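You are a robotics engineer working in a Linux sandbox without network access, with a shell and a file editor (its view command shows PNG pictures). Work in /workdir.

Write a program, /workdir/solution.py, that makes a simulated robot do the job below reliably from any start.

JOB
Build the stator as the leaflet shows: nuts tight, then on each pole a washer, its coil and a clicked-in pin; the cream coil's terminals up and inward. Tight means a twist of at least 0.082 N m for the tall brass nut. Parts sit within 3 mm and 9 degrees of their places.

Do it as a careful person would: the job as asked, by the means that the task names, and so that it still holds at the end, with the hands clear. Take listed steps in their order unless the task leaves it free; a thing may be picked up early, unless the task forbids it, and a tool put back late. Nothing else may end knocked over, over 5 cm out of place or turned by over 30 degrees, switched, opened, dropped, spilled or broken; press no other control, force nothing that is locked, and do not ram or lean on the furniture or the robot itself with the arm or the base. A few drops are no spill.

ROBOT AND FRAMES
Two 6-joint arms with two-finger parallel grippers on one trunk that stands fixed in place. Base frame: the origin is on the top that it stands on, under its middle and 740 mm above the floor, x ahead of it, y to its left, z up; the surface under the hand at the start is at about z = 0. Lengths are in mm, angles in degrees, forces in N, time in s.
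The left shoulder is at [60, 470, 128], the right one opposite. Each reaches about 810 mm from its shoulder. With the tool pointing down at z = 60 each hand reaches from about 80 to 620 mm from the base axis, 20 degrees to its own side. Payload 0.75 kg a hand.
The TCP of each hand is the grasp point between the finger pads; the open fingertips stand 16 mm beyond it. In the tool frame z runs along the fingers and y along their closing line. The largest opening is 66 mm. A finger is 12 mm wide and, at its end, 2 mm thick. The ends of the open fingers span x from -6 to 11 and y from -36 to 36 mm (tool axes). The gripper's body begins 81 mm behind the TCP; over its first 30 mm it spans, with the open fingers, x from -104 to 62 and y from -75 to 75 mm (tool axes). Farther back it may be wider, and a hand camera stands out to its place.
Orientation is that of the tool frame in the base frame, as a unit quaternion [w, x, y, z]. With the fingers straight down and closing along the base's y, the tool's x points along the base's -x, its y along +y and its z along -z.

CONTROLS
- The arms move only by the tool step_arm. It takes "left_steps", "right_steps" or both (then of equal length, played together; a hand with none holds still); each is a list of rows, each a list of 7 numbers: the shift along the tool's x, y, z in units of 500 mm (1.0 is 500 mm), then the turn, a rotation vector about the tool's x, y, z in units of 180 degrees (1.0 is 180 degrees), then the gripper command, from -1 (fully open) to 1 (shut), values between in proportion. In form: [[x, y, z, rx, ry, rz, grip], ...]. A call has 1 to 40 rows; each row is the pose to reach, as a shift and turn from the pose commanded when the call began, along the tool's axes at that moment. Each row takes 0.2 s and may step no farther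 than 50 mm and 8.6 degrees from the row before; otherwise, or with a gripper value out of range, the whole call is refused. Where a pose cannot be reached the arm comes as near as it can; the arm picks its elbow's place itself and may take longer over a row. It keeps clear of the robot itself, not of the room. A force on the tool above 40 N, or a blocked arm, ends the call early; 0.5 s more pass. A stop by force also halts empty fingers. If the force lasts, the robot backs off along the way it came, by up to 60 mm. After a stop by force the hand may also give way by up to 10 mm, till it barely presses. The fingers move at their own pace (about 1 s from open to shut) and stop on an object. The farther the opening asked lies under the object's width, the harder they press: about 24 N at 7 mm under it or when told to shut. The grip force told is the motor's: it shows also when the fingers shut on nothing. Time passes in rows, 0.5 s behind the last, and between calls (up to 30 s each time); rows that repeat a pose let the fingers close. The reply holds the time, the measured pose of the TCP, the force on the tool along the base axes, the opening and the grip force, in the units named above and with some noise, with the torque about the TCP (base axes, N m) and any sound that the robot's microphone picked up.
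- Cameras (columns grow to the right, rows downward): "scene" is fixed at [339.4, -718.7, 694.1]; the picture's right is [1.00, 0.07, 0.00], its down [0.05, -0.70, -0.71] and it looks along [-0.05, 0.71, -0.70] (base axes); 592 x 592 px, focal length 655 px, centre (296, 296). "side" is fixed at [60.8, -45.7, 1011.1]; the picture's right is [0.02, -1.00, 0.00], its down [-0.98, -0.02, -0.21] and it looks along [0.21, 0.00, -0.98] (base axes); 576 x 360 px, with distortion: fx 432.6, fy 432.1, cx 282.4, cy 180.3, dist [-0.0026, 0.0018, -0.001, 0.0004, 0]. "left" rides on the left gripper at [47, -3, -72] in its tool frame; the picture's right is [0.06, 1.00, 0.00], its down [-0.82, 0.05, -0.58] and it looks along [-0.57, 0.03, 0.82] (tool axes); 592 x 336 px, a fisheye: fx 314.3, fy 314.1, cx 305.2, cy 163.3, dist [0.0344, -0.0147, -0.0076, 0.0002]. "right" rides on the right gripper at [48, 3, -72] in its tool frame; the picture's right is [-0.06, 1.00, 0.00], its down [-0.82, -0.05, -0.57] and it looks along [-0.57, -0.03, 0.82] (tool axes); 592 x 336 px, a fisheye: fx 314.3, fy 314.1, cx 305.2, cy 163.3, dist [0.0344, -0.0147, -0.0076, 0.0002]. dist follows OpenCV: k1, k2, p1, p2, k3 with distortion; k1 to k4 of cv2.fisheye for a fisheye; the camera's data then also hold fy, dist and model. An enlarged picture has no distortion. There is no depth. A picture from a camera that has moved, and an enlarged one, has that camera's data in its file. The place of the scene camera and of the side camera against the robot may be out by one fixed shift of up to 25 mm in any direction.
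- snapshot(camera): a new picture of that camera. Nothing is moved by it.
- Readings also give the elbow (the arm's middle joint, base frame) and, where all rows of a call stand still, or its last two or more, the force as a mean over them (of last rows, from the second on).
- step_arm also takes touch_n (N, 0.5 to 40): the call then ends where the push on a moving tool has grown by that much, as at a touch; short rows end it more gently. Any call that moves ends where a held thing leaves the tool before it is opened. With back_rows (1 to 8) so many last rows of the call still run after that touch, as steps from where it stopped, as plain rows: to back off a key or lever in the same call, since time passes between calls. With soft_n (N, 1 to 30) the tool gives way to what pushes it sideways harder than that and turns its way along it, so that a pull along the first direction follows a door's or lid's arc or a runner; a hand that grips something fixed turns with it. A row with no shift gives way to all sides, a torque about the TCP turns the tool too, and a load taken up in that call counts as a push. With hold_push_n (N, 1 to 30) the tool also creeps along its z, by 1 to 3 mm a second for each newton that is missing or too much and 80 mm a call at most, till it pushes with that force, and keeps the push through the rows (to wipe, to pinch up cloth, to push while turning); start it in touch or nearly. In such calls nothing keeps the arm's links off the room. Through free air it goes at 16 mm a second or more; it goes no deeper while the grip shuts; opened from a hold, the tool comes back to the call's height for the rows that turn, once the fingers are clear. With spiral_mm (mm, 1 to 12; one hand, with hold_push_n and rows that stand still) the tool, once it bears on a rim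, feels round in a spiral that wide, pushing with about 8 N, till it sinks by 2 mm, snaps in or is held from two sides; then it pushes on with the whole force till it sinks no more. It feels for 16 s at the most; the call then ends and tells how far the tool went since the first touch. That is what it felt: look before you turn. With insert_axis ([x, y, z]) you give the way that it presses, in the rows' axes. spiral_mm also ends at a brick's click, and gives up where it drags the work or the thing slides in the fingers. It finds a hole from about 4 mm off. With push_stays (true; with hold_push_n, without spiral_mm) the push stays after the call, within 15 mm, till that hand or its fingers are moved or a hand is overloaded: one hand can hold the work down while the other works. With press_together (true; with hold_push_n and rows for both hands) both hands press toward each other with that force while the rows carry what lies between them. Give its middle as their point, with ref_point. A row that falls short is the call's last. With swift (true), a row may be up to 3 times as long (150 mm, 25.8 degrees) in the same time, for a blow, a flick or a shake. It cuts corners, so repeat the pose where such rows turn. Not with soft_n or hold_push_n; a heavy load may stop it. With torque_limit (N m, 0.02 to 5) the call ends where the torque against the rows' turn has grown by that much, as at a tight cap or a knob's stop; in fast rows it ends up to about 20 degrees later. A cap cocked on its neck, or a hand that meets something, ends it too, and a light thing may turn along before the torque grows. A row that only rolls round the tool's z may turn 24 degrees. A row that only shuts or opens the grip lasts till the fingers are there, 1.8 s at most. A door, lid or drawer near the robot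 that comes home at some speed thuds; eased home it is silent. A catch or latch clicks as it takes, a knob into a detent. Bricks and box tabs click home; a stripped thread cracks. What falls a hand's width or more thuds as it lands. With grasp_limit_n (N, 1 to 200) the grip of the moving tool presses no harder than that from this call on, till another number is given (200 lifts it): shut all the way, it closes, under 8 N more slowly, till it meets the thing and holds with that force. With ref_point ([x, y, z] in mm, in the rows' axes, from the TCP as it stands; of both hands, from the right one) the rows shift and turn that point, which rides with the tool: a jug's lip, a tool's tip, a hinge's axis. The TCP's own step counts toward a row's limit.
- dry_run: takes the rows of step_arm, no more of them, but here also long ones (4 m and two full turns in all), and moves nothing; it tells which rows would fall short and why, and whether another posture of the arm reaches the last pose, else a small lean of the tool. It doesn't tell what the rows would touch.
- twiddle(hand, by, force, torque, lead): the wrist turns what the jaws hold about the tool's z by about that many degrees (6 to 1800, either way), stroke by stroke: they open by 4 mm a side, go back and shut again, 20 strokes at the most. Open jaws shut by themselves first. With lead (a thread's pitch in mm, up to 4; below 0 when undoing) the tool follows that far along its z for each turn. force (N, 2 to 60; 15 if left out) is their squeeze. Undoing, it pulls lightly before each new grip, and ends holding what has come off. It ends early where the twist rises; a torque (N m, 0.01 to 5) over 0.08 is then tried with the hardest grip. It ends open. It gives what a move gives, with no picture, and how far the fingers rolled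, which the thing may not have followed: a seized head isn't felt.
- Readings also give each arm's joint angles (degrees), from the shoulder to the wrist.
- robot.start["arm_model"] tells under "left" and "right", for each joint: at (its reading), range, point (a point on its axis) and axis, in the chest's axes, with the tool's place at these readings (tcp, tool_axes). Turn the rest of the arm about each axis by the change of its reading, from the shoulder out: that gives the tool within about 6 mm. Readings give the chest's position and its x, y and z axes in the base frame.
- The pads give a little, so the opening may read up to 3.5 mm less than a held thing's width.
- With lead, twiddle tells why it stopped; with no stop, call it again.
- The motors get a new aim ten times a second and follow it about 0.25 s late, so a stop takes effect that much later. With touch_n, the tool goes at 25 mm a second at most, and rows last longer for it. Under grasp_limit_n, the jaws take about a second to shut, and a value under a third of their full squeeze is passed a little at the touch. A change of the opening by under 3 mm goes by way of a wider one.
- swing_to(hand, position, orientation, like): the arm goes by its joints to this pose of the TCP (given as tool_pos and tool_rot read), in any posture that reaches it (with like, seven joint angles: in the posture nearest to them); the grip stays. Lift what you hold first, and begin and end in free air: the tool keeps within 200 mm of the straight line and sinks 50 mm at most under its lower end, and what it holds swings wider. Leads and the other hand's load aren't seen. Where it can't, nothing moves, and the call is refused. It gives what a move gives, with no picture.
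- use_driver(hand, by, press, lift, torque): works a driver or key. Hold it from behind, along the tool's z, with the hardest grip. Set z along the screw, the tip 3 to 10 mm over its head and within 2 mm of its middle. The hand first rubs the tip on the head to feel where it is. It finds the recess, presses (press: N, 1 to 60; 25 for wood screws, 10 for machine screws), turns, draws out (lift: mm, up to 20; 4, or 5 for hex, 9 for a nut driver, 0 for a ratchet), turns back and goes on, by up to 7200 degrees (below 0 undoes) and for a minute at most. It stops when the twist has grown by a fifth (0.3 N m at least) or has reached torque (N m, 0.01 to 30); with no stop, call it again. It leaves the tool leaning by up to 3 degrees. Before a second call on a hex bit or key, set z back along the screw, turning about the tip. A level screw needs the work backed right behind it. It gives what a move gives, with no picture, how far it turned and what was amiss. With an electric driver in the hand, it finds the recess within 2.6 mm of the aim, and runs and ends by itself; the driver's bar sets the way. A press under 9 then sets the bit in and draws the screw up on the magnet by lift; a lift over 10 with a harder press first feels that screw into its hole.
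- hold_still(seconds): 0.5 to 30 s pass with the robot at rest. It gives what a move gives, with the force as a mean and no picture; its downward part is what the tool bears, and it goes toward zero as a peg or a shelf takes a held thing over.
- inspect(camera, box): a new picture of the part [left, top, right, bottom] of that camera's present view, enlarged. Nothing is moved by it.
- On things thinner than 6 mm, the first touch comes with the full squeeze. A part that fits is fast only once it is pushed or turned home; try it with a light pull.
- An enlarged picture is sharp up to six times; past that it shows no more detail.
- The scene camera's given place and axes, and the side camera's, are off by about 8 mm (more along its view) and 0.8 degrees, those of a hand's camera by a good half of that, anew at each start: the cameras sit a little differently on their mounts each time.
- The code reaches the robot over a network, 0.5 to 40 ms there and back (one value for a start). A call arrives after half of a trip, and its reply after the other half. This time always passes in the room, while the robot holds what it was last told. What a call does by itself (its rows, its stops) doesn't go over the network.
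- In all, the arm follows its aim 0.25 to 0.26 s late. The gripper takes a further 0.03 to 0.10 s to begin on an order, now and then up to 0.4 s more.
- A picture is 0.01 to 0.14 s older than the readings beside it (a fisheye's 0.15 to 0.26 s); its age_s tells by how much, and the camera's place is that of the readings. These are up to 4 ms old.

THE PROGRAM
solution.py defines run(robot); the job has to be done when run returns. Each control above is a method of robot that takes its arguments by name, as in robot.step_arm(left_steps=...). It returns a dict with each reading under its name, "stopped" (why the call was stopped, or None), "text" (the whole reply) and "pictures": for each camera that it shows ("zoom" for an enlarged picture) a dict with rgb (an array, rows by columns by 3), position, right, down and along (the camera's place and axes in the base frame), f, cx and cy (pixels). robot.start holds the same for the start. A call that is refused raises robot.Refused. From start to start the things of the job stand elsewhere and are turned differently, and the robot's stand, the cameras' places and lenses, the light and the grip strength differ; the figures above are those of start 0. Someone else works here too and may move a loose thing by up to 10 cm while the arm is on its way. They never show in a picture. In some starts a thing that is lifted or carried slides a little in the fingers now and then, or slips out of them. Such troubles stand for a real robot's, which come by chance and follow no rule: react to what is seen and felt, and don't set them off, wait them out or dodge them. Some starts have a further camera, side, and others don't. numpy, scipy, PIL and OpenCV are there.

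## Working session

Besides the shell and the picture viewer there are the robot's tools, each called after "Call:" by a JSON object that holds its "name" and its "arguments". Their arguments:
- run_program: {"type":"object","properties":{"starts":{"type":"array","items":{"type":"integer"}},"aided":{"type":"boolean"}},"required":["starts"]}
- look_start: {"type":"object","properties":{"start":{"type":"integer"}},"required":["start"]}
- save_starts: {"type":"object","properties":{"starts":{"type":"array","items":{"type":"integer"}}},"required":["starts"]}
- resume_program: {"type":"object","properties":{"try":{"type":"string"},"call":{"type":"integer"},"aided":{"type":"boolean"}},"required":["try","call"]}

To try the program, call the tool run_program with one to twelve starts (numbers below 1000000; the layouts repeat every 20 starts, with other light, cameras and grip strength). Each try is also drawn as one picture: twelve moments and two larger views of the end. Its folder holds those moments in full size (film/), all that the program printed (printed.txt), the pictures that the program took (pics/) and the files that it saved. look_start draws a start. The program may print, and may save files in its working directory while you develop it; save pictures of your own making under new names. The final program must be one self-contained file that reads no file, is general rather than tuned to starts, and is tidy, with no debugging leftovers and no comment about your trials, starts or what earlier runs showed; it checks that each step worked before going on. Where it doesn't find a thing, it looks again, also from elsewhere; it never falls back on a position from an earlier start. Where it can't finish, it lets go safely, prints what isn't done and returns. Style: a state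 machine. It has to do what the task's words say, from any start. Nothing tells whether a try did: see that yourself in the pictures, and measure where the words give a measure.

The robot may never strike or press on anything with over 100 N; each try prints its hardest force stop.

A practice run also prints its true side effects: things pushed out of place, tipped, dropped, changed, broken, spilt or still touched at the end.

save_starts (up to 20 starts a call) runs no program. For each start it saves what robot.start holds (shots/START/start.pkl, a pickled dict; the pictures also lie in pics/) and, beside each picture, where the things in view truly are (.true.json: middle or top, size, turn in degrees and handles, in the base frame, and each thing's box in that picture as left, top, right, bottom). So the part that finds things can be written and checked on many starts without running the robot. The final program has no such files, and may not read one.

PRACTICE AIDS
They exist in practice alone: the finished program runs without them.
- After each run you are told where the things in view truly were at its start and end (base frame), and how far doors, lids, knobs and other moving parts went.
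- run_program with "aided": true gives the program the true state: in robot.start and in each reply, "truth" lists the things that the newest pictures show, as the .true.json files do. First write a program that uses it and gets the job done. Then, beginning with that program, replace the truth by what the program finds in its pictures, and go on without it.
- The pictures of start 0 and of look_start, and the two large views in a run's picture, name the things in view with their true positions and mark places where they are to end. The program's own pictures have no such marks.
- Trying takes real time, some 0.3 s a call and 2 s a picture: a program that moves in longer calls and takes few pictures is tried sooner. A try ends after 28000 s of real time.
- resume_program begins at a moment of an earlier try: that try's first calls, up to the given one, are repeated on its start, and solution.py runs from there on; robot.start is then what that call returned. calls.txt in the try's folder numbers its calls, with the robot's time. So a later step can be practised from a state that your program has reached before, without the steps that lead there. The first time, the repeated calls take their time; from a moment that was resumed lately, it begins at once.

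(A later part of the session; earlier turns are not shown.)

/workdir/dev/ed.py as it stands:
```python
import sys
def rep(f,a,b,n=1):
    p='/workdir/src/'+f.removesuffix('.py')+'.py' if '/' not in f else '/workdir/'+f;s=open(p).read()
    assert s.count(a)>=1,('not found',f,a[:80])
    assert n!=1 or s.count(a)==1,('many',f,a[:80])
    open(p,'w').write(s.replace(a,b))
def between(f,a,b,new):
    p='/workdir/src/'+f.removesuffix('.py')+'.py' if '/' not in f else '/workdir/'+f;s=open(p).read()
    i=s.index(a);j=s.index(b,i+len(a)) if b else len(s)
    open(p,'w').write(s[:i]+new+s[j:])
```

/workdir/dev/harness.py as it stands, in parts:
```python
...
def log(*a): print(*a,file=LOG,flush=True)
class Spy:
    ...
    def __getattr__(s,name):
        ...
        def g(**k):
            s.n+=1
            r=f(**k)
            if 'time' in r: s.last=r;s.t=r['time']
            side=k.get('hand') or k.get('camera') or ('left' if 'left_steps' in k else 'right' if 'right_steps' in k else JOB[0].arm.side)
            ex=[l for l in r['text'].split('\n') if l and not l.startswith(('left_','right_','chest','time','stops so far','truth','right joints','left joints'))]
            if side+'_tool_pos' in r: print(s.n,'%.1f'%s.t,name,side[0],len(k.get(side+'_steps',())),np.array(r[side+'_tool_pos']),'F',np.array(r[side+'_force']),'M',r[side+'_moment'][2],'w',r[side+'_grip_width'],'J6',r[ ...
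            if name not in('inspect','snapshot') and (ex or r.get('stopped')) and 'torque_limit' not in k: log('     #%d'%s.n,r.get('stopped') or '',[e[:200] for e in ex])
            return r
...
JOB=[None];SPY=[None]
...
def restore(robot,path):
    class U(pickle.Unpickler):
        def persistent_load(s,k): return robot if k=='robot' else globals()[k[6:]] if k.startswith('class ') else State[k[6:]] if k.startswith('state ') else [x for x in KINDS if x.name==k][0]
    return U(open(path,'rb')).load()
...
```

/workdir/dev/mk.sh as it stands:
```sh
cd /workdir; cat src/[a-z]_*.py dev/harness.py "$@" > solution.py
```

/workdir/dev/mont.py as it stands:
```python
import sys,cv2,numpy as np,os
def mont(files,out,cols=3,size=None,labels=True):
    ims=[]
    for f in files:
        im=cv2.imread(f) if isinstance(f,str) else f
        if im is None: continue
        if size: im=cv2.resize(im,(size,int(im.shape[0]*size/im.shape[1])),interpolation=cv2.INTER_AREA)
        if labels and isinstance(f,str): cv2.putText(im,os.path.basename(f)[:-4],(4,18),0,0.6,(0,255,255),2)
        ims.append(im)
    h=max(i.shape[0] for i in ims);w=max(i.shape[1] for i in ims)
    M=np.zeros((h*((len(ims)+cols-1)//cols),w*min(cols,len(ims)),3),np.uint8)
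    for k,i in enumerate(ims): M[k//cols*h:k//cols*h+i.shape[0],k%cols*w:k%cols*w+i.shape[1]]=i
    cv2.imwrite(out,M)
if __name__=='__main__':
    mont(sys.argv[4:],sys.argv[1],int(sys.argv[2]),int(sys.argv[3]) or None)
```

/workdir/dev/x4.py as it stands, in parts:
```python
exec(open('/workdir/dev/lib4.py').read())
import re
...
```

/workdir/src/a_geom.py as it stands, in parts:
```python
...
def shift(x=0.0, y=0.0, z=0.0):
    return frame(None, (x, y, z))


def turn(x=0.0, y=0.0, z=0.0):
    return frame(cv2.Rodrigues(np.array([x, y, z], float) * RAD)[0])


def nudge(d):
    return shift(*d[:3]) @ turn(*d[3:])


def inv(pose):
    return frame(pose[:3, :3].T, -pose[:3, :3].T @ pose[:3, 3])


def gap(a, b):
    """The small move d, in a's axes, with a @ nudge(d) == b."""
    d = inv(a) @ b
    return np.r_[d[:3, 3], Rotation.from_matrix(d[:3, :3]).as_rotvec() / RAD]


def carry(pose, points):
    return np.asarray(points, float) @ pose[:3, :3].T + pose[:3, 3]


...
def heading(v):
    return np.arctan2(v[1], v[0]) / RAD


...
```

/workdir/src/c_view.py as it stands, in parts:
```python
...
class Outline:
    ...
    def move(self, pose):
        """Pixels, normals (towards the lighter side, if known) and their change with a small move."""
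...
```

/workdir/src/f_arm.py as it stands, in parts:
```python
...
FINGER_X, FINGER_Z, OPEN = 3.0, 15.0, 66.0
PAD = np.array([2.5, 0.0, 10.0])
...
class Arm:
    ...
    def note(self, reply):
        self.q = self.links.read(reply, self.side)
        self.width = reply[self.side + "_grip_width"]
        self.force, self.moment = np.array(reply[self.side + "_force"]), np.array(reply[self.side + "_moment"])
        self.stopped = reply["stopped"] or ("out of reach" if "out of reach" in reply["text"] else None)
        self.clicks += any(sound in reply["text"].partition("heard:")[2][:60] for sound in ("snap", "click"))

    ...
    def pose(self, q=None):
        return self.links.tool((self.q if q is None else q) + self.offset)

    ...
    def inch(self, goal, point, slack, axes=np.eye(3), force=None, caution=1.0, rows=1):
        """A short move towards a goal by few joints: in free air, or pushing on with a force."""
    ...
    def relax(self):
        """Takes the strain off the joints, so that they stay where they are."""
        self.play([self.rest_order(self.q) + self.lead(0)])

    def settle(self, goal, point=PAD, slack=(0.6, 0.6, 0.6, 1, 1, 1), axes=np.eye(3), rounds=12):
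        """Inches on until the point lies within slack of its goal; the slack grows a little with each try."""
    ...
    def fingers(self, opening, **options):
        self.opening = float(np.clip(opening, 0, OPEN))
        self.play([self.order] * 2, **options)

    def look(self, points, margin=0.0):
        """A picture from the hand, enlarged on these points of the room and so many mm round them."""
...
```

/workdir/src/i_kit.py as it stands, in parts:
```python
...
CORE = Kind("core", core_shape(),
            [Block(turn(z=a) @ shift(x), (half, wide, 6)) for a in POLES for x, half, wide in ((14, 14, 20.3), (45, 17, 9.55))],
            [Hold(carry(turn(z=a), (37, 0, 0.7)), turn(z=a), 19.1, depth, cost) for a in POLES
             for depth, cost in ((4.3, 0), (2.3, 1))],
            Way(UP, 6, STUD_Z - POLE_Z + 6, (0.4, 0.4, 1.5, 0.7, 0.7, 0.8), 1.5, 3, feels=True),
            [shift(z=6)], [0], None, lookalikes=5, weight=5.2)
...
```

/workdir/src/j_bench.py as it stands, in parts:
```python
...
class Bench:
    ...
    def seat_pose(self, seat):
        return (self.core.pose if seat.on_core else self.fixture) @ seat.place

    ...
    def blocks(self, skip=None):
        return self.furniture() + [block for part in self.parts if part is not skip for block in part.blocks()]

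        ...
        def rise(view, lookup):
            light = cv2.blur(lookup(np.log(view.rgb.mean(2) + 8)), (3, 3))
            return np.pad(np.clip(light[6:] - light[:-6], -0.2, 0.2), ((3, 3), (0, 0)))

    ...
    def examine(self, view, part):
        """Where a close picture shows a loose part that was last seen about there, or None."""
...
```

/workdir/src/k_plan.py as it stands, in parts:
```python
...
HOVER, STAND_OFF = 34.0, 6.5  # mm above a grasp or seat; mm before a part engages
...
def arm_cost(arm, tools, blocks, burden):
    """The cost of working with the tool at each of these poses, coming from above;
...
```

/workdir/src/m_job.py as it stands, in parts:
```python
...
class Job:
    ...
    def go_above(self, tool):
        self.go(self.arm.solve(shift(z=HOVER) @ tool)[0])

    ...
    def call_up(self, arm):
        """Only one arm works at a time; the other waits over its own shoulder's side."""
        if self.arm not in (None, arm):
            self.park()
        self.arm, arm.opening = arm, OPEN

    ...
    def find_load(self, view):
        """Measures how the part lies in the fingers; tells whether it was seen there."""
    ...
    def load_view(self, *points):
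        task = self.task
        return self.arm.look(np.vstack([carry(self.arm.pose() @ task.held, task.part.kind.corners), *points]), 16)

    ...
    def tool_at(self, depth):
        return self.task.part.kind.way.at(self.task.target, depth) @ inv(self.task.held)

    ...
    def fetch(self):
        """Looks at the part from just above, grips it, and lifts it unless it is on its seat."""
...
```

View /workdir/runs/029_start13/film.png

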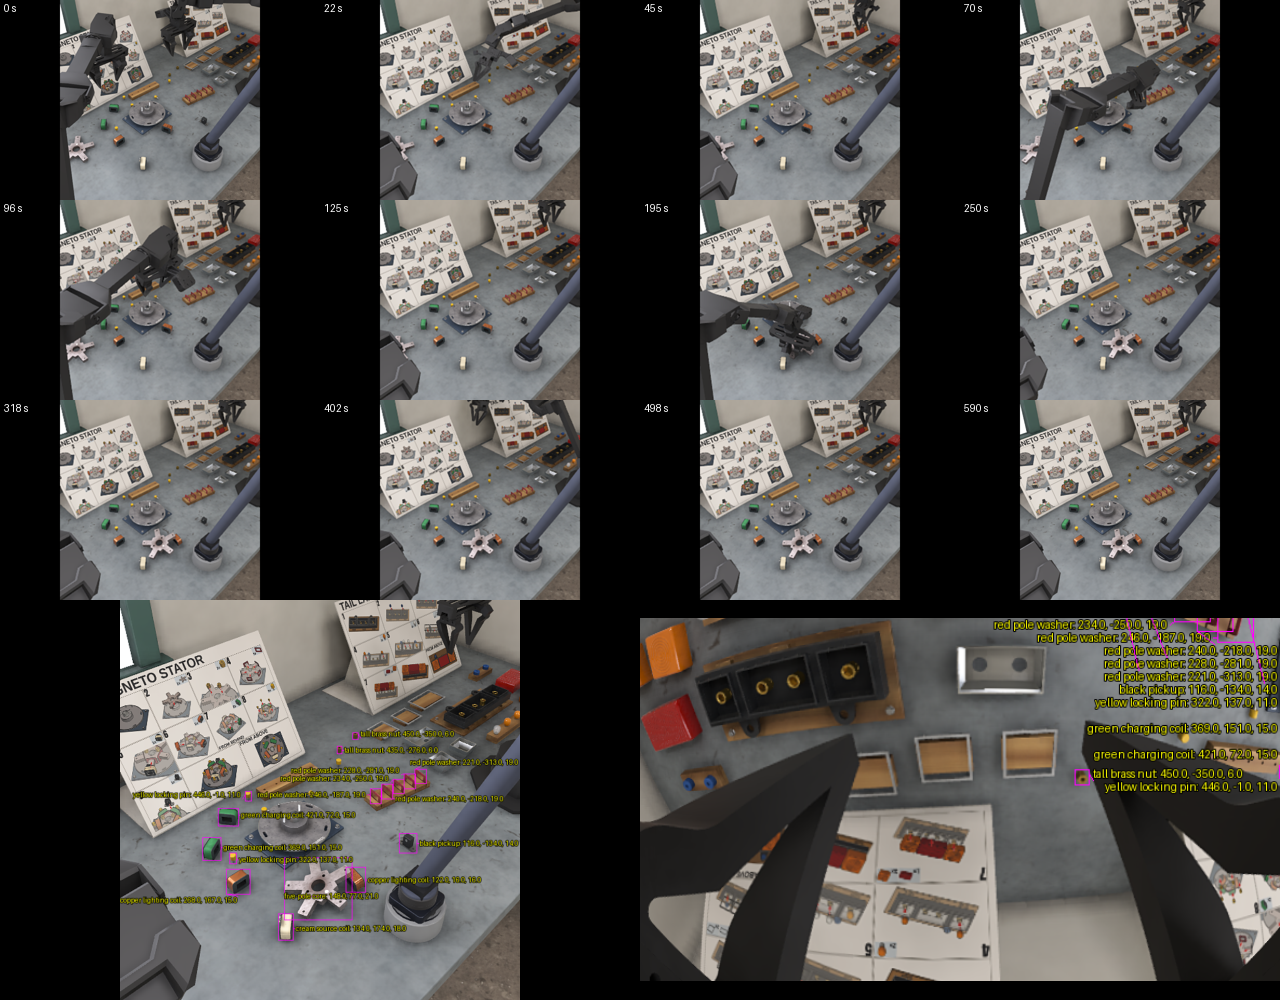

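```bash
cd /workdir; cat > dev/slips.py <<'E'
import sys,glob,re,numpy as np
for d in sorted(glob.glob(f'/workdir/runs/{sys.argv[1]}_start*'),key=lambda d:int(d.split('start')[1])):
    out=[]
    for l in open(d+'/log.txt'):
        if m:=re.match(r'#(\d+) t\d+ cpu\d+ ([A-Z_]+) ?(\w*)',l):
            st=m[2]
            if st=='FETCH': k=m[3];n=0
        if m:=re.match(r'   load v(\d+) q(\S+) \S+ \[(.*)\] w (\S+)',l):
            g=np.array(m[3].split(),float);n+=1
            if float(m[2])<.5 or (np.abs(g[:3]).max()>2 or np.abs(g[3:5]).max()>5 if n==1 else np.abs(g[:3]).max()>.8 or np.abs(g[3:5]).max()>2.5):
                out.append('%s v%s/%d q%s %s'%(k,m[1],n,m[2],' '.join('%.0f'%x if i>2 else '%.1f'%x for i,x in enumerate(g))))
    print(d.split('start')[1],' | '.join(out))
E
python3 dev/slips.py 029; sed -n 1,30p src/e_parts.py; sed -n '/^def core_shape/,/^def /p' src/e_parts.py
```

```text
2 pin v899/1 q0.88 -0.8 0.0 -0.1 -0 7 -0
5 
10 washer v504/3 q0.98 -2.2 -0.1 0.7 -0 8 0 | washer v543/2 q0.97 -0.6 -0.1 0.8 -0 1 -0 | washer v637/2 q0.68 -0.6 -0.0 1.1 -0 3 -0 | pin v940/1 q0.81 -0.1 -1.5 -0.9 -6 0 2
11 washer v543/2 q0.96 -0.5 0.0 0.8 0 0 0 | copper v677/3 q0.86 -1.1 0.1 0.7 1 3 0
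12 washer v601/2 q0.97 -0.6 0.0 0.9 0 0 0
13 core v69/1 q0.20 0.0 0.0 0.0 0 0 0 | core v71/2 q0.94 12.3 0.1 -2.6 -0 -7 -0
14 
15 
16 
17 
18 
19 core v110/1 q0.94 1.3 -0.1 -0.5 0 -6 -0 | washer v562/2 q0.75 -0.6 -0.1 0.9 0 0 -0 | green v738/2 q0.76 0.6 0.1 -1.2 0 -1 0
# ---------------------------------------------------------------------------------------------
# The kit. The fixture's frame lies on the table under the hub, with the SOURCE mark towards -x.
# ---------------------------------------------------------------------------------------------

BASE_Z, PLATE_Z, BOSS_Z, CORE_Z, HUB_Z, STUD_Z, DOWEL_Z = 5.8, 25.2, 41.2, 54.0, 54.6, 62.7, 33.2
POLE_Z = CORE_Z - 6
POLE_ROOT, POLE_TIP, PIN_RADIUS, STUD_RADIUS, DOWEL_RADIUS = 28.0, 62.0, 55.44, 21.5, 62.2
POLES, STUDS = (180, 108, -108, 36, -36), (72, -72)
WASHER_T, COIL_T, PIN_HEAD, PIN_SHANK = 1.6, 19.0, 10.65, 11.35
SIDEWAYS = turn(x=90) @ turn(y=90)


def fixture_shape():
    shape = Shape(1.5)
    shape.loft(circle(72.3, n=120), [(PLATE_Z - 3.45, 0), (PLATE_Z, 0)], creases=[0, 1])
    for angle in (72, 144, -72, -144):
        shape.mark(spun(oblong(2.84, 8.28, 2.83, 6) + [63.13, 0], angle), PLATE_Z, 1)
    shape.loft(circle(25.93, n=64), [(PLATE_Z, 0), (BOSS_Z, 0)], creases=[None, 1])
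    shape.loft(circle(12.63, n=48), [(BOSS_Z, 0), (HUB_Z - 1.9, 0), (HUB_Z, 1.58)], creases=[None, 0, 1])
    shape.mark(circle(8.93, n=48), HUB_Z, 0)
    for sign in (1, -1):
        stud, dowel = turn(z=sign * STUDS[0]) @ shift(STUD_RADIUS), shift(DOWEL_RADIUS, 14 * sign)
        shape.loft(circle(2.5, n=24), [(BOSS_Z, 0), (STUD_Z - 1, 0), (STUD_Z, 1)], stud, creases=[None, 0, 1])
        shape.loft(circle(2, n=24), [(PLATE_Z, 0), (DOWEL_Z - 1, 0), (DOWEL_Z, 1)], dowel, creases=[1, 0, 1])
        shape.solid(circle(2.5), BOSS_Z, STUD_Z, stud)
        shape.solid(circle(2), PLATE_Z, DOWEL_Z, dowel)
    shape.loft(oblong(60.1, 82), [(0, 0), (BASE_Z - 1, 0), (BASE_Z, 1)], creases=[0, 0, 0], sides=False)
    shape.solid(circle(72.3, n=120), PLATE_Z - 3.45, PLATE_Z)
    shape.solid(circle(25.9), PLATE_Z, BOSS_Z)
    shape.solid(circle(12.6), BOSS_Z, HUB_Z - 1)
def core_shape():
    """The white dot lies towards -x."""
    shape = Shape(1.2)
    pole = np.array([[POLE_ROOT, -9.55], [POLE_TIP - 1.6, -9.55], [POLE_TIP, -7.95], [POLE_TIP, 7.95],
                     [POLE_TIP - 1.6, 9.55], [POLE_ROOT, 9.55], [POLE_ROOT, POLE_ROOT * np.tan(36 * RAD)]])
    outline = np.vstack([spun(pole, 180 + 72 * k) for k in range(5)])
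    shape.loft(outline, [(-6, 0), (6, 0)])
    shape.loft(circle(12.86, n=48), [(-6, 0), (6, 0)], hole=True)
    shape.spacing = 0.5
    for angle in POLES:
        shape.mark(spun(circle(2.1, PIN_RADIUS, n=24), angle), 6, 1)
    for angle in STUDS:
        shape.mark(spun(circle(2.77, STUD_RADIUS, n=24), angle), 6, 1)
    shape.mark(circle(3.45, -STUD_RADIUS, n=24), 6, -1)
    shape.solid(outline, -6, 6, holes=[circle(12.86)])
    return shape


def nut_shape():
```

```bash
cd /workdir; sed -n '/^#844 .*FETCH/,$p' runs/029_start16/log.txt | cut -c1-170 | head -50;  sed -n '/^#270 .*FETCH/,/#306/p' runs/029_start14/log.txt | cut -c1-170 | head -40; python3 dev/mont.py /tmp/m.png 4 380 $(ls runs/029_start16/v08[5-8]*.jpg | head -8) $(ls runs/029_start14/v0{28,29,30}*.jpg | head -8)
```

```text
#844 t1387 cpu112 FETCH pin right (364,-402) seat36 lean7 try1 miss0
   examine v848 q0.97 n273/1 [-0.12 -0.51 -0.62  0.08 -0.71 -1.99] z 10.6
   settle True 1 [-0.11 -0.18  0.32  0.06  0.06  0.03]
#854 t1409 cpu113 CARRY pin right (365,-402) seat36 lean8 try1 miss0
   load v856 q0.74 n151/1 [-0.02  0.12 -0.01  0.55  0.03 -0.1 ] w 10.2
#856 t1414 cpu113 ENTER 
   load v858 q0.81 n151/1 [ 0.07 -0.01 -0.1  -0.1  -0.18 -0.  ] w 10.2
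   base q0.65 n48/2 [0. 0. 0. 0. 0. 0.]
   settle True 4 [-0.33 -0.15  1.13 -0.03 -0.82  1.36]
     #864 stopped in row 3 (right hand): it sank and bears again, or is held from two sides; the commanded pose is now the measured one ['the right tool went since the fi
   feel 10.1 -> -1.4 [ 9.9  -6.53 -1.44  0.29 -0.1  -1.4 ] F [-0.7  0.5  4.8]
   slide_on -1.4 -> -1.4 [ 9.9  -6.53 -1.44  0.29 -0.1  -1.4 ] F [-0.7  0.5  4.8]
#864 t1433 cpu114 PUSH 
   slide_on -1.4 -> -1.4 [ 9.9  -6.53 -1.44  0.29 -0.1  -1.4 ] F [-0.7  0.5  4.8]
#870 t1440 cpu114 RELEASE 
#874 t1446 cpu114 CHECK 
   base q0.88 n34/2 [0. 0. 0. 0. 0. 0.]
   onseat v875 q0.12 n265/1 False False 
   base q0.85 n80/2 [0. 0. 0. 0. 0. 0.]
   onseat v878 q0.17 n213/1 False False 
   base q0.85 n114/1 [ 0.3  -1.19 -0.15  0.04  0.13 -1.14]
   onseat v880 q0.25 n224/1 False False 
#880 t1454 cpu115 SEARCH 
   discover pin [882] (363,-57,10|-1.0 q0.58) 
#882 t1456 cpu116 PLAN 
#882 t1456 cpu120 SEARCH 
   discover pin [884] (363,-56,10|-1.0 q0.55) 
#884 t1463 cpu120 PLAN 
#884 t1463 cpu124 SEARCH 
   discover pin [886] (363,-57,10|-1.0 q0.59) 
#886 t1468 cpu124 PLAN 
#886 t1468 cpu128 SEARCH 
   discover pin [888] (363,-56,10|-1.0 q0.57) 
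#888 t1474 cpu129 PLAN 
#888 t1474 cpu133 SEARCH 
   discover pin [890] (363,-56,10|-1.0 q0.56) 
#890 t1480 cpu133 PLAN 
END #891 t1488 rss287 no grip reaches the pin
#270 t476 cpu60 FETCH nut left (441,106) seat72 lean15 try1 miss0
   examine v273 q0.97 n253/1 [ 0.64  0.13 -1.82 -0.09 -0.38 -0.3 ] z 4.1
   settle True 1 [ 0.57  0.06  0.57  0.23 -0.24  0.02]
#279 t494 cpu60 CARRY nut left (440,106) seat72 lean15 try1 miss0
   load v281 q0.95 n183/1 [-0.04 -0.59 -0.4  -0.12 -0.36  0.3 ] w 11.3
#281 t500 cpu60 ENTER 
   load v283 q0.96 n184/1 [-0.01 -0.02  0.08 -0.14 -0.05 -0.19] w 11.3
   base q0.83 n270/1 [ 1.69 -1.09 -0.44  0.53  0.37  0.33]
   settle True 11 [-0.33  0.2  -0.57 -0.98  0.45  1.56]
     #296 stopped in row 3 (left hand): it sank and bears again, or is held from two sides; the commanded pose is now the measured one ['the left tool went since the firs
   feel 9.2 -> 0.1 [-3.83 -6.7   0.11  0.37  1.1   0.73] F [-1.6  4.1 -0.4]
   slide_on 0.1 -> 0.1 [-3.83 -6.7   0.11  0.37  1.1   0.73] F [-1.6  4.1 -0.4]
#296 t525 cpu61 PUSH 
   slide_on 0.1 -> 0.1 [-3.83 -6.7   0.11  0.37  1.1   0.73] F [-1.6  4.1 -0.4]
#296 t525 cpu61 RELEASE 
#300 t531 cpu61 CHECK 
   base q0.89 n514/1 [ 1.61 -0.85 -0.38  0.5   0.34  0.38]
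   onseat v301 q0.21 n291/1 False False 
   base q0.96 n254/1 [ 1.08 -0.59 -1.09 -0.43  0.06  0.44]
   onseat v304 q0.24 n153/1 False False 
   base q0.76 n351/1 [ 1.08 -0.22 -0.32  0.16  0.34  0.49]
   onseat v306 q0.25 n223/1 False False 
#306 t540 cpu62 SEARCH ls: cannot access 'runs/029_start14/v029*.jpg': No such file or directory
```

View /tmp/m.png

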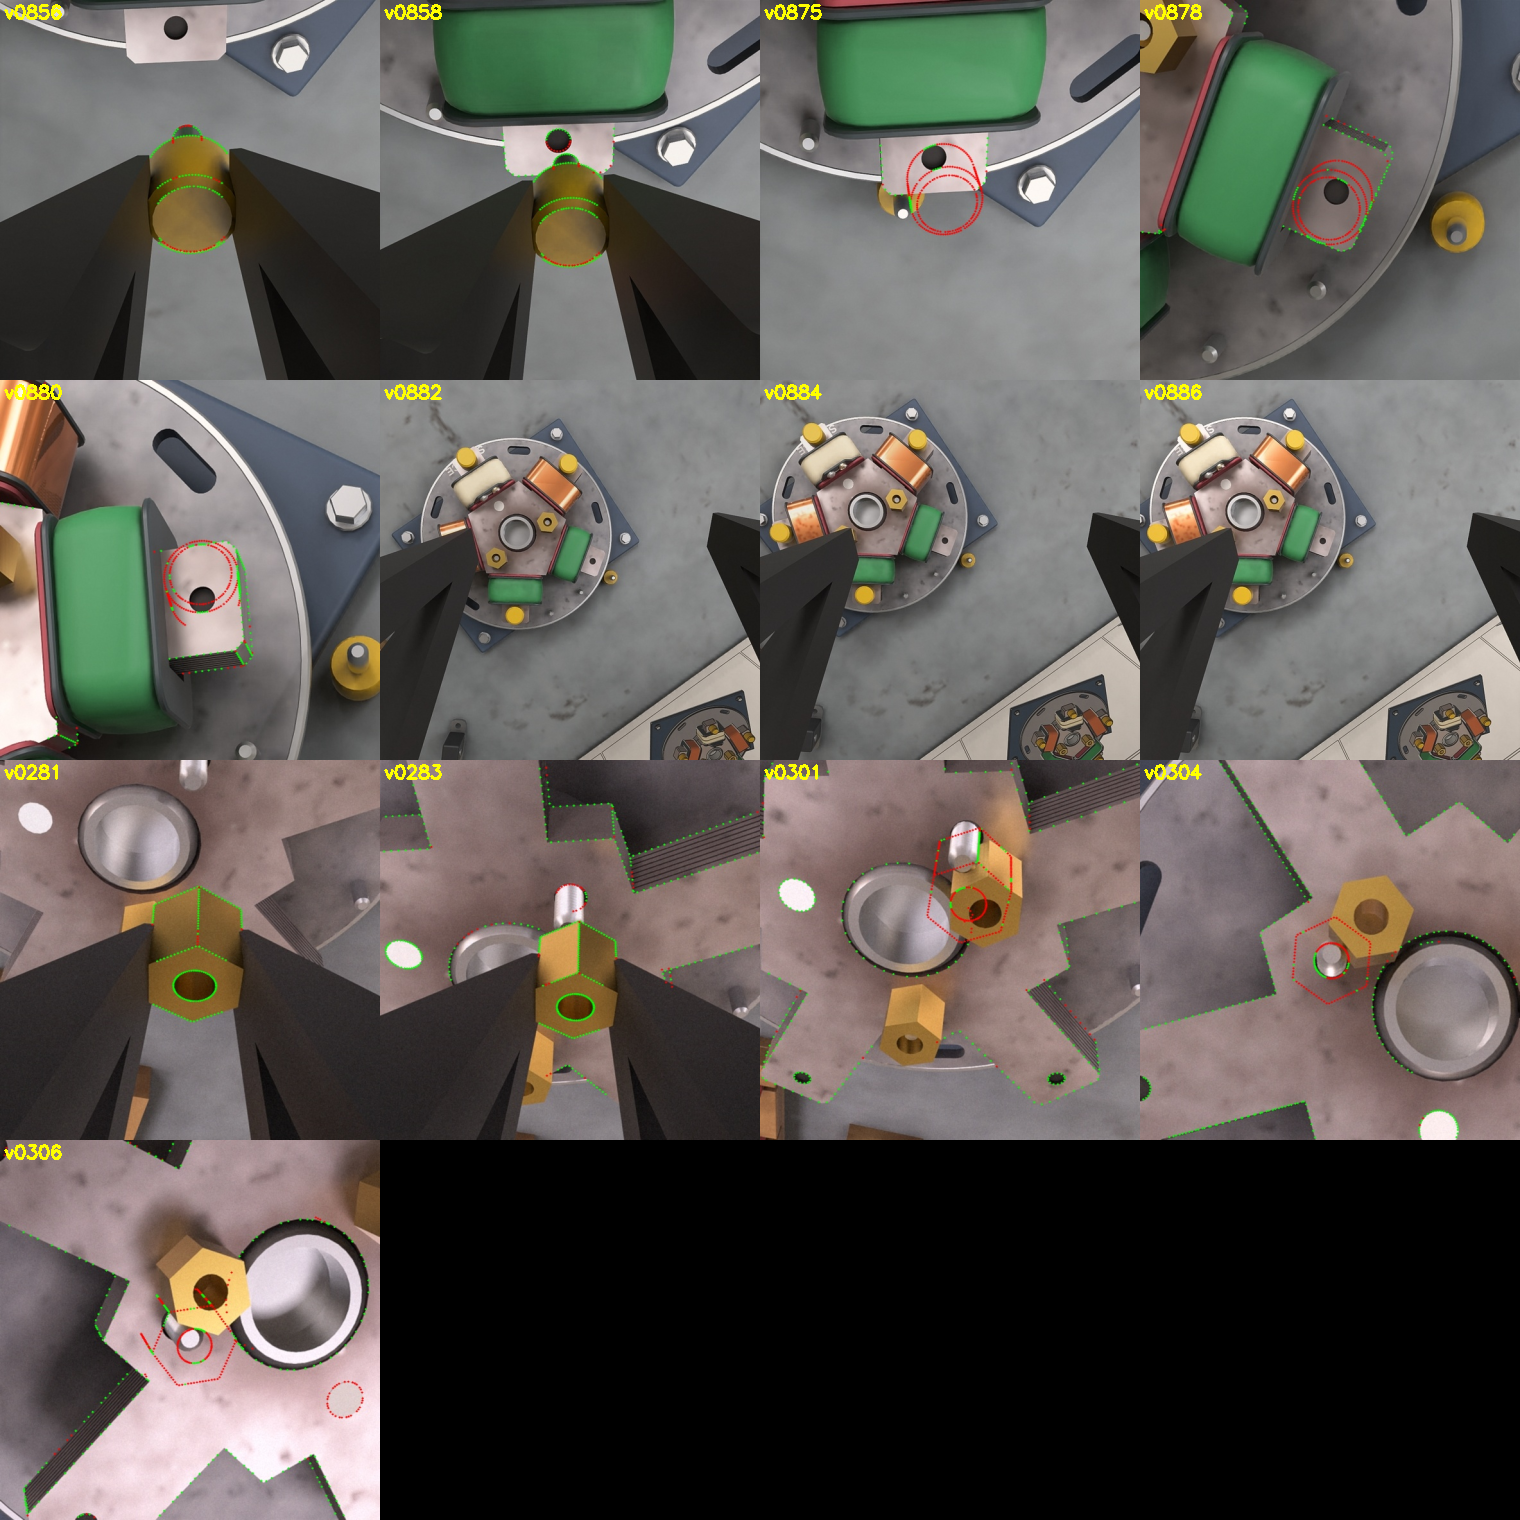

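```bash
cd /workdir; python3 - <<'E'
import sys;sys.path.insert(0,'/workdir/dev')
from ed import *
rep('dev/harness.py',"'w',r[side+'_grip_width'],","'w',r[side+'_grip_width'],'g',r[side+'_grasp_force'],")
E
cat > dev/opt.py <<'E'
def run(robot):
    robot=SPY[0]=Spy(robot)
    robot.n,job,state=restore(robot,'/workdir/runs/029_start13/c0058_fetch.ck');JOB[0]=job
    job.fetch();arm=job.arm;t=job.task
    for k in range(3):
        job.find_load(job.load_view());log(robot.last['left_grasp_force'],robot.last['left_moment']);arm.note(robot.hold_still(seconds=2))
    f=arm.follow
    def follow(path,**k):
        for part in np.array_split(np.array(path),6):
            f(part,**k);job.find_load(job.load_view());log(arm.pose()[:3,3],robot.last['left_grasp_force'],robot.last['left_moment'])
    arm.follow=follow
    t.target=job.bench.seat_pose(t.seat)
    job.go_above(job.tool_at(CORE.way.entry+STAND_OFF))
E
sh dev/mk.sh dev/opt.py
```

```text
(no output)
```

Call:
{"name": "resume_program", "arguments": {"try": "029_start13", "call": 58, "aided": true}}

```text
start 13: the program ran to its end; ended at 173 s after 27 calls; force stops 0; side effects: mg core is still touched; picture: runs/030_start13/film.png
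truly, at the start (base frame, mm): five-pole core middle [348.0, 294.0, 6.0], turned 52.0 degrees; red pole washer middle [246.0, -187.0, 19.0], turned -101.0 degrees; cream source coil middle [134.0, 174.0, 18.0], turned -138.0 degrees; red pole washer middle [240.0, -218.0, 19.0], turned -101.0 degrees; copper lighting coil middle [188.0, 0.0, 15.0], turned -72.0 degrees; red pole washer middle [234.0, -250.0, 19.0], turned -101.0 degrees; green charging coil middle [374.0, 157.0, 15.0], turned -133.0 degrees; red pole washer middle [228.0, -281.0, 19.0], turned -101.0 degrees; green charging coil middle [421.0, 72.0, 15.0], turned 127.0 degrees; red pole washer middle [221.0, -313.0, 19.0], turned -101.0 degrees; copper lighting coil middle [268.0, 167.0, 15.0], turned -2.0 degrees; black pickup middle [116.0, -134.0, 14.0], turned 178.0 degrees; tall brass nut middle [435.0, -276.0, 6.0], turned -12.0 degrees; tall brass nut middle [450.0, -350.0, 6.0], turned 124.0 degrees; yellow locking pin middle [322.0, 137.0, 11.0], turned 4.0 degrees; yellow locking pin middle [446.0, -1.0, 11.0], turned -8.0 degrees
truly, at the end (base frame, mm): five-pole core middle [293.0, 9.0, 84.0], turned -96.0 degrees; red pole washer middle [246.0, -187.0, 19.0], turned -101.0 degrees; cream source coil middle [134.0, 174.0, 18.0], turned -138.0 degrees; red pole washer middle [240.0, -218.0, 19.0], turned -101.0 degrees; copper lighting coil middle [188.0, 0.0, 15.0], turned -72.0 degrees; red pole washer middle [234.0, -250.0, 19.0], turned -101.0 degrees; green charging coil middle [374.0, 157.0, 15.0], turned -133.0 degrees; red pole washer middle [228.0, -281.0, 19.0], turned -101.0 degrees; green charging coil middle [421.0, 72.0, 15.0], turned 127.0 degrees; red pole washer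 middle [221.0, -313.0, 19.0], turned -101.0 degrees; copper lighting coil middle [268.0, 167.0, 15.0], turned -2.0 degrees; black pickup middle [116.0, -134.0, 14.0], turned 178.0 degrees; tall brass nut middle [435.0, -276.0, 6.0], turned -12.0 degrees; tall brass nut middle [450.0, -350.0, 6.0], turned 124.0 degrees; yellow locking pin middle [322.0, 137.0, 11.0], turned 4.0 degrees; yellow locking pin middle [446.0, -1.0, 11.0], turned -8.0 degrees
```

```bash
cd /workdir; cut -c1-170 runs/030_start13/log.txt; python3 dev/mont.py /tmp/m.png 4 330 $(ls runs/030_start13/v*.jpg | tail -8)
```

```text
   examine v60 q0.88 n700/5 [-1.11  4.44  0.46  0.98 -0.05  0.09] z 7.3
   settle True 1 [ 0.23  0.4  -0.55  0.27  0.22  0.08]
   load v68 q0.96 n374/2 [  4.88   0.11  -1.09   0.03 -21.82  -0.1 ] w 18.8
21.2 [-0.03, 0.09, 0.06]
   load v70 q0.96 n373/1 [ 0.05  0.01 -0.02  0.02 -0.29  0.02] w 18.8
20.7 [-0.07, 0.18, 0.0]
   load v72 q0.96 n376/1 [ 0.04  0.   -0.01  0.   -0.2  -0.  ] w 18.8
20.8 [-0.06, 0.16, 0.03]
   load v75 q0.95 n342/2 [  4.31   0.01  -0.83   0.03 -19.99  -0.06] w 18.8
[336.36 250.37  96.95] 20.5 [-0.05, 0.14, -0.02]
   load v77 q0.93 n335/1 [ 0.96 -0.   -0.4  -0.04 -5.12  0.04] w 18.8
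[335.79 195.92 111.58] 20.8 [-0.04, 0.06, -0.01]
   load v79 q0.91 n345/1 [ 0.42  0.01 -0.24  0.12 -2.65  0.01] w 18.8
[327.89 142.59 125.97] 21.0 [0.02, 0.12, -0.02]
   load v81 q0.72 n370/1 [ 1.38  0.03 -0.88  0.1  -7.84  0.  ] w 18.8
[309.89  89.86 144.38] 21.1 [0.15, 0.12, -0.02]
   load v83 q0.88 n189/1 [ 1.2  -0.05 -0.76 -0.14 -6.67  0.04] w 18.8
[289.2   43.77 160.09] 20.3 [0.22, 0.16, -0.02]
   load v85 q0.69 n488/1 [ 0.2  -0.01 -0.31 -0.03 -1.81  0.01] w 18.8
[284.69  38.23 123.07] 20.9 [0.1, 0.12, -0.02]
```

View /tmp/m.png

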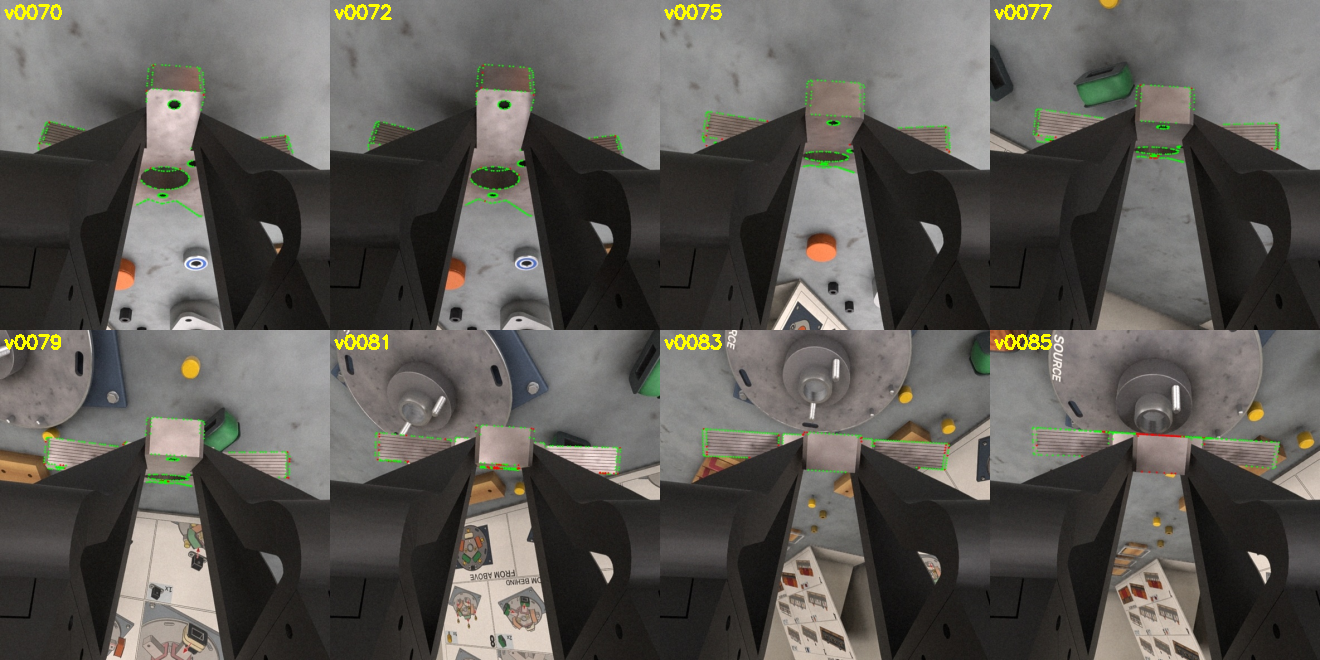

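```bash
cd /workdir; cat > dev/opt.py <<'E'
def run(robot):
    robot=SPY[0]=Spy(robot)
    robot.n,job,state=restore(robot,'/workdir/runs/029_start13/c0058_fetch.ck');JOB[0]=job
    t=job.task;part=t.part;arm=t.arm;job.call_up(arm)
    a=heading((t.grip)[:,3]);log('pole',a)
    cases=[('E',0,7,18.5),('E',-15,7,18.5),('E',15,7,18.5),('E',-30,6,18.5),('E',30,6,18.5),('E',0,4.5,18.5),('A',0,7,23.2)]
    for name,tilt,d,x0 in cases:
        if name=='E': G=[turn(z=a+s)@shift(x0,0,6-d/2)@turn(y=180+tilt)@turn(z=180)@shift(-3+0.04*d,0,d/2-FINGER_Z) for s in (36,-36)]
        else: G=[turn(z=a+s)@shift(x0,0,6-d/2)@turn(z=u)@turn(y=180+tilt)@shift(-3,0,d/2-FINGER_Z) for s in (36,-36,108,-108) for u in (90,-90)]
        G=np.array(G);c=arm_cost(arm,part.pose@G,job.bench.blocks(part),2);log(name,tilt,d,c)
        if c.min()==np.inf: continue
        t.grip=G[c.argmin()];t.held=None;arm.opening=OPEN
        job.go_above(part.pose@t.grip)
        pose=job.bench.examine(arm.look(carry(part.pose,CORE.corners),20),part)
        if pose is None: break
        part.pose=pose;goal=pose@t.grip
        if name=='A': arm.fingers(30)
        job.move(shift(z=HOVER-8)@goal);job.move(shift(z=d+2)@goal);arm.settle(shift(z=d+2)@goal,PAD,(0.8,0.7,0.8,1.5,1.5,1.5),goal[:3,:3])
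        job.move(goal);arm.settle(goal,PAD,(0.8,0.7,0.8,1.5,1.5,1.5),goal[:3,:3]);arm.relax()
        off=gap(goal,arm.pose())*[1,0,1,0,1,0];arm.fingers(0);t.held=inv(t.grip@nudge(off));log('  width',arm.width,off)
        arm.weight,arm.balance=CORE.weight,t.held[:3,3]
        job.move(shift(z=HOVER)@goal,6);job.find_load(job.load_view())
        for k in range(2):
            job.move(shift(z=HOVER+60)@goal,30);job.move(shift(z=HOVER)@goal,30)
        job.find_load(job.load_view());log('  tilt',gap(part.pose,arm.pose()@t.held))
        job.move(shift(z=3)@part.pose@inv(t.held));arm.inch(shift(z=-1)@part.pose@inv(t.held),PAD,(3,3,.5,2,2,2),rows=2)
        arm.weight=0;arm.relax();arm.fingers(OPEN if name=='E' else 30);t.held=None;job.rise()
E
sh dev/mk.sh dev/opt.py
```

```text
(no output)
```

Call:
{"name": "resume_program", "arguments": {"try": "029_start13", "call": 58, "aided": true}}

```text
start 13: the program ran to its end; ended at 357 s after 154 calls; force stops 0; side effects: none; picture: runs/031_start13/film.png
truly, at the start (base frame, mm): five-pole core middle [348.0, 294.0, 6.0], turned 52.0 degrees; red pole washer middle [246.0, -187.0, 19.0], turned -101.0 degrees; cream source coil middle [134.0, 174.0, 18.0], turned -138.0 degrees; red pole washer middle [240.0, -218.0, 19.0], turned -101.0 degrees; copper lighting coil middle [188.0, 0.0, 15.0], turned -72.0 degrees; red pole washer middle [234.0, -250.0, 19.0], turned -101.0 degrees; green charging coil middle [374.0, 157.0, 15.0], turned -133.0 degrees; red pole washer middle [228.0, -281.0, 19.0], turned -101.0 degrees; green charging coil middle [421.0, 72.0, 15.0], turned 127.0 degrees; red pole washer middle [221.0, -313.0, 19.0], turned -101.0 degrees; copper lighting coil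 middle [268.0, 167.0, 15.0], turned -2.0 degrees; black pickup middle [116.0, -134.0, 14.0], turned 178.0 degrees; tall brass nut middle [435.0, -276.0, 6.0], turned -12.0 degrees; tall brass nut middle [450.0, -350.0, 6.0], turned 124.0 degrees; yellow locking pin middle [322.0, 137.0, 11.0], turned 4.0 degrees; yellow locking pin middle [446.0, -1.0, 11.0], turned -8.0 degrees
truly, at the end (base frame, mm): five-pole core middle [350.0, 290.0, 6.0], turned 51.0 degrees; red pole washer middle [246.0, -187.0, 19.0], turned -101.0 degrees; cream source coil middle [134.0, 174.0, 18.0], turned -138.0 degrees; red pole washer middle [240.0, -218.0, 19.0], turned -101.0 degrees; copper lighting coil middle [188.0, 0.0, 15.0], turned -72.0 degrees; red pole washer middle [234.0, -250.0, 19.0], turned -101.0 degrees; green charging coil middle [374.0, 157.0, 15.0], turned -133.0 degrees; red pole washer middle [228.0, -281.0, 19.0], turned -101.0 degrees; green charging coil middle [421.0, 72.0, 15.0], turned 127.0 degrees; red pole washer middle [221.0, -313.0, 19.0], turned -101.0 degrees; copper lighting coil middle [268.0, 167.0, 15.0], turned -2.0 degrees; black pickup middle [116.0, -134.0, 14.0], turned 178.0 degrees; tall brass nut middle [435.0, -276.0, 6.0], turned -12.0 degrees; tall brass nut middle [450.0, -350.0, 6.0], turned 124.0 degrees; yellow locking pin middle [322.0, 137.0, 11.0], turned 4.0 degrees; yellow locking pin middle [446.0, -1.0, 11.0], turned -8.0 degrees
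```

```bash
cd /workdir; grep -v settle runs/031_start13/log.txt | cut -c1-150; python3 dev/mont.py /tmp/m.png 4 330 $(grep -B1 '  tilt' runs/031_start13/log.txt | grep -o 'v[0-9]*' | sed 's/v//' | awk '{printf "runs/031_start13/v%04d.jpg ",$1}')
```

```text
pole 108.0
E 0 7 [0.31 0.28]
   examine v60 q0.93 n700/5 [-1.58  4.65  0.66  1.04 -0.11  0.01] z 7.5
  width 60.4 [-0.3   0.    0.07 -0.   -0.07  0.  ]
   load v68 q0.93 n700/1 [ 1.25  0.12 -0.37 -0.33 -2.01 -0.3 ] w 60.1
   load v73 q0.93 n700/1 [ 0.04  0.01 -0.04  0.   -0.29  0.  ] w 60.1
  tilt [-0.04  0.69 32.7   2.32 -0.46 -0.29]
E -15 7 [0.68 0.64]
   examine v80 q0.92 n700/5 [-0.37  0.83 -0.09 -0.02 -0.1   0.26] z 7.4
  width 64.0 [-0.33  0.   -0.17 -0.   -0.26 -0.  ]
   load v90 q0.93 n700/1 [ 0.14  0.08 -0.03 -0.06 -0.15 -0.12] w 64.0
   load v95 q0.92 n700/1 [ 0.04  0.   -0.01  0.   -0.2  -0.01] w 64.0
  tilt [ 1.39  0.98 33.95  0.65 -0.13 -0.15]
E 15 7 [0.66 0.63]
   examine v102 q0.91 n700/5 [-0.03  0.17  0.2  -0.07  0.22 -0.61] z 7.6
  width 61.1 [ 0.24 -0.    0.    0.    0.35 -0.  ]
   load v111 q0.92 n700/1 [ 0.1   0.1  -0.22 -0.07  0.08 -0.11] w 61.1
   load v116 q0.92 n700/1 [ 0.    0.01 -0.03 -0.01 -0.01 -0.01] w 61.1
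  tilt [-2.69 -1.08 32.29 -0.39 -0.01 -0.15]
E -30 6 [1.77 1.72]
   examine v123 q0.95 n700/5 [-0.34  0.19 -0.24  0.16 -0.5  -0.02] z 7.4
  width 65.3 [-0.67  0.    0.3   0.   -0.4   0.  ]
   load v132 q0.92 n700/2 [  4.     0.12   1.14   0.01 -23.62   0.1 ] w 64.4
   load v137 q0.91 n700/1 [ 0.05 -0.    0.02 -0.01 -0.24 -0.04] w 64.4
  tilt [ 0.24  2.22 29.39 23.02 -7.75 -0.02]
E 30 6 [1.77 1.69]
   examine v144 q0.94 n700/5 [-0.57 -0.65  0.34 -0.16  0.66 -0.47] z 7.7
  width 63.4 [-0.13 -0.    0.17 -0.    0.1  -0.  ]
   load v153 q0.94 n700/1 [-0.    0.11 -0.32  0.02 -0.02 -0.12] w 63.4
   load v158 q0.94 n700/1 [ 0.01  0.01 -0.06  0.04 -0.23  0.02] w 63.4
  tilt [-0.09  0.78 30.48  0.13 -0.38 -0.16]
E 0 4.5 [0.31 0.28]
   examine v165 q0.92 n700/5 [ 0.11  0.62 -0.19  0.13 -0.28  0.1 ] z 7.5
  width 59.7 [-0.27  0.    0.21  0.   -0.    0.  ]
   load v175 q0.94 n700/1 [ 0.68  0.16 -0.22  0.06 -0.45 -0.2 ] w 59.7
   load v180 q0.93 n700/1 [ 0.09 -0.   -0.06  0.02 -0.42  0.01] w 59.7
  tilt [-1.06  0.56 30.41  0.99 -0.43  0.01]
A 0 7 [0.32 0.32 0.28 0.57 0.32 0.33 0.25 0.26]
   examine v187 q0.93 n700/5 [-1.16  0.97 -0.13 -0.46 -0.   -0.15] z 7.4
  width 22.8 [-0.48 -0.   -0.32 -0.    0.06 -0.  ]
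   load v202 q0.93 n583/1 [ 0.27  0.34  0.09 -0.14 -0.11 -0.79] w 22.8
   load v207 q0.94 n584/1 [ 0.01 -0.03 -0.01 -0.11  0.   -0.09] w 22.8
  tilt [-1.16 -0.26 32.92  0.09 -0.3  -0.82]
```

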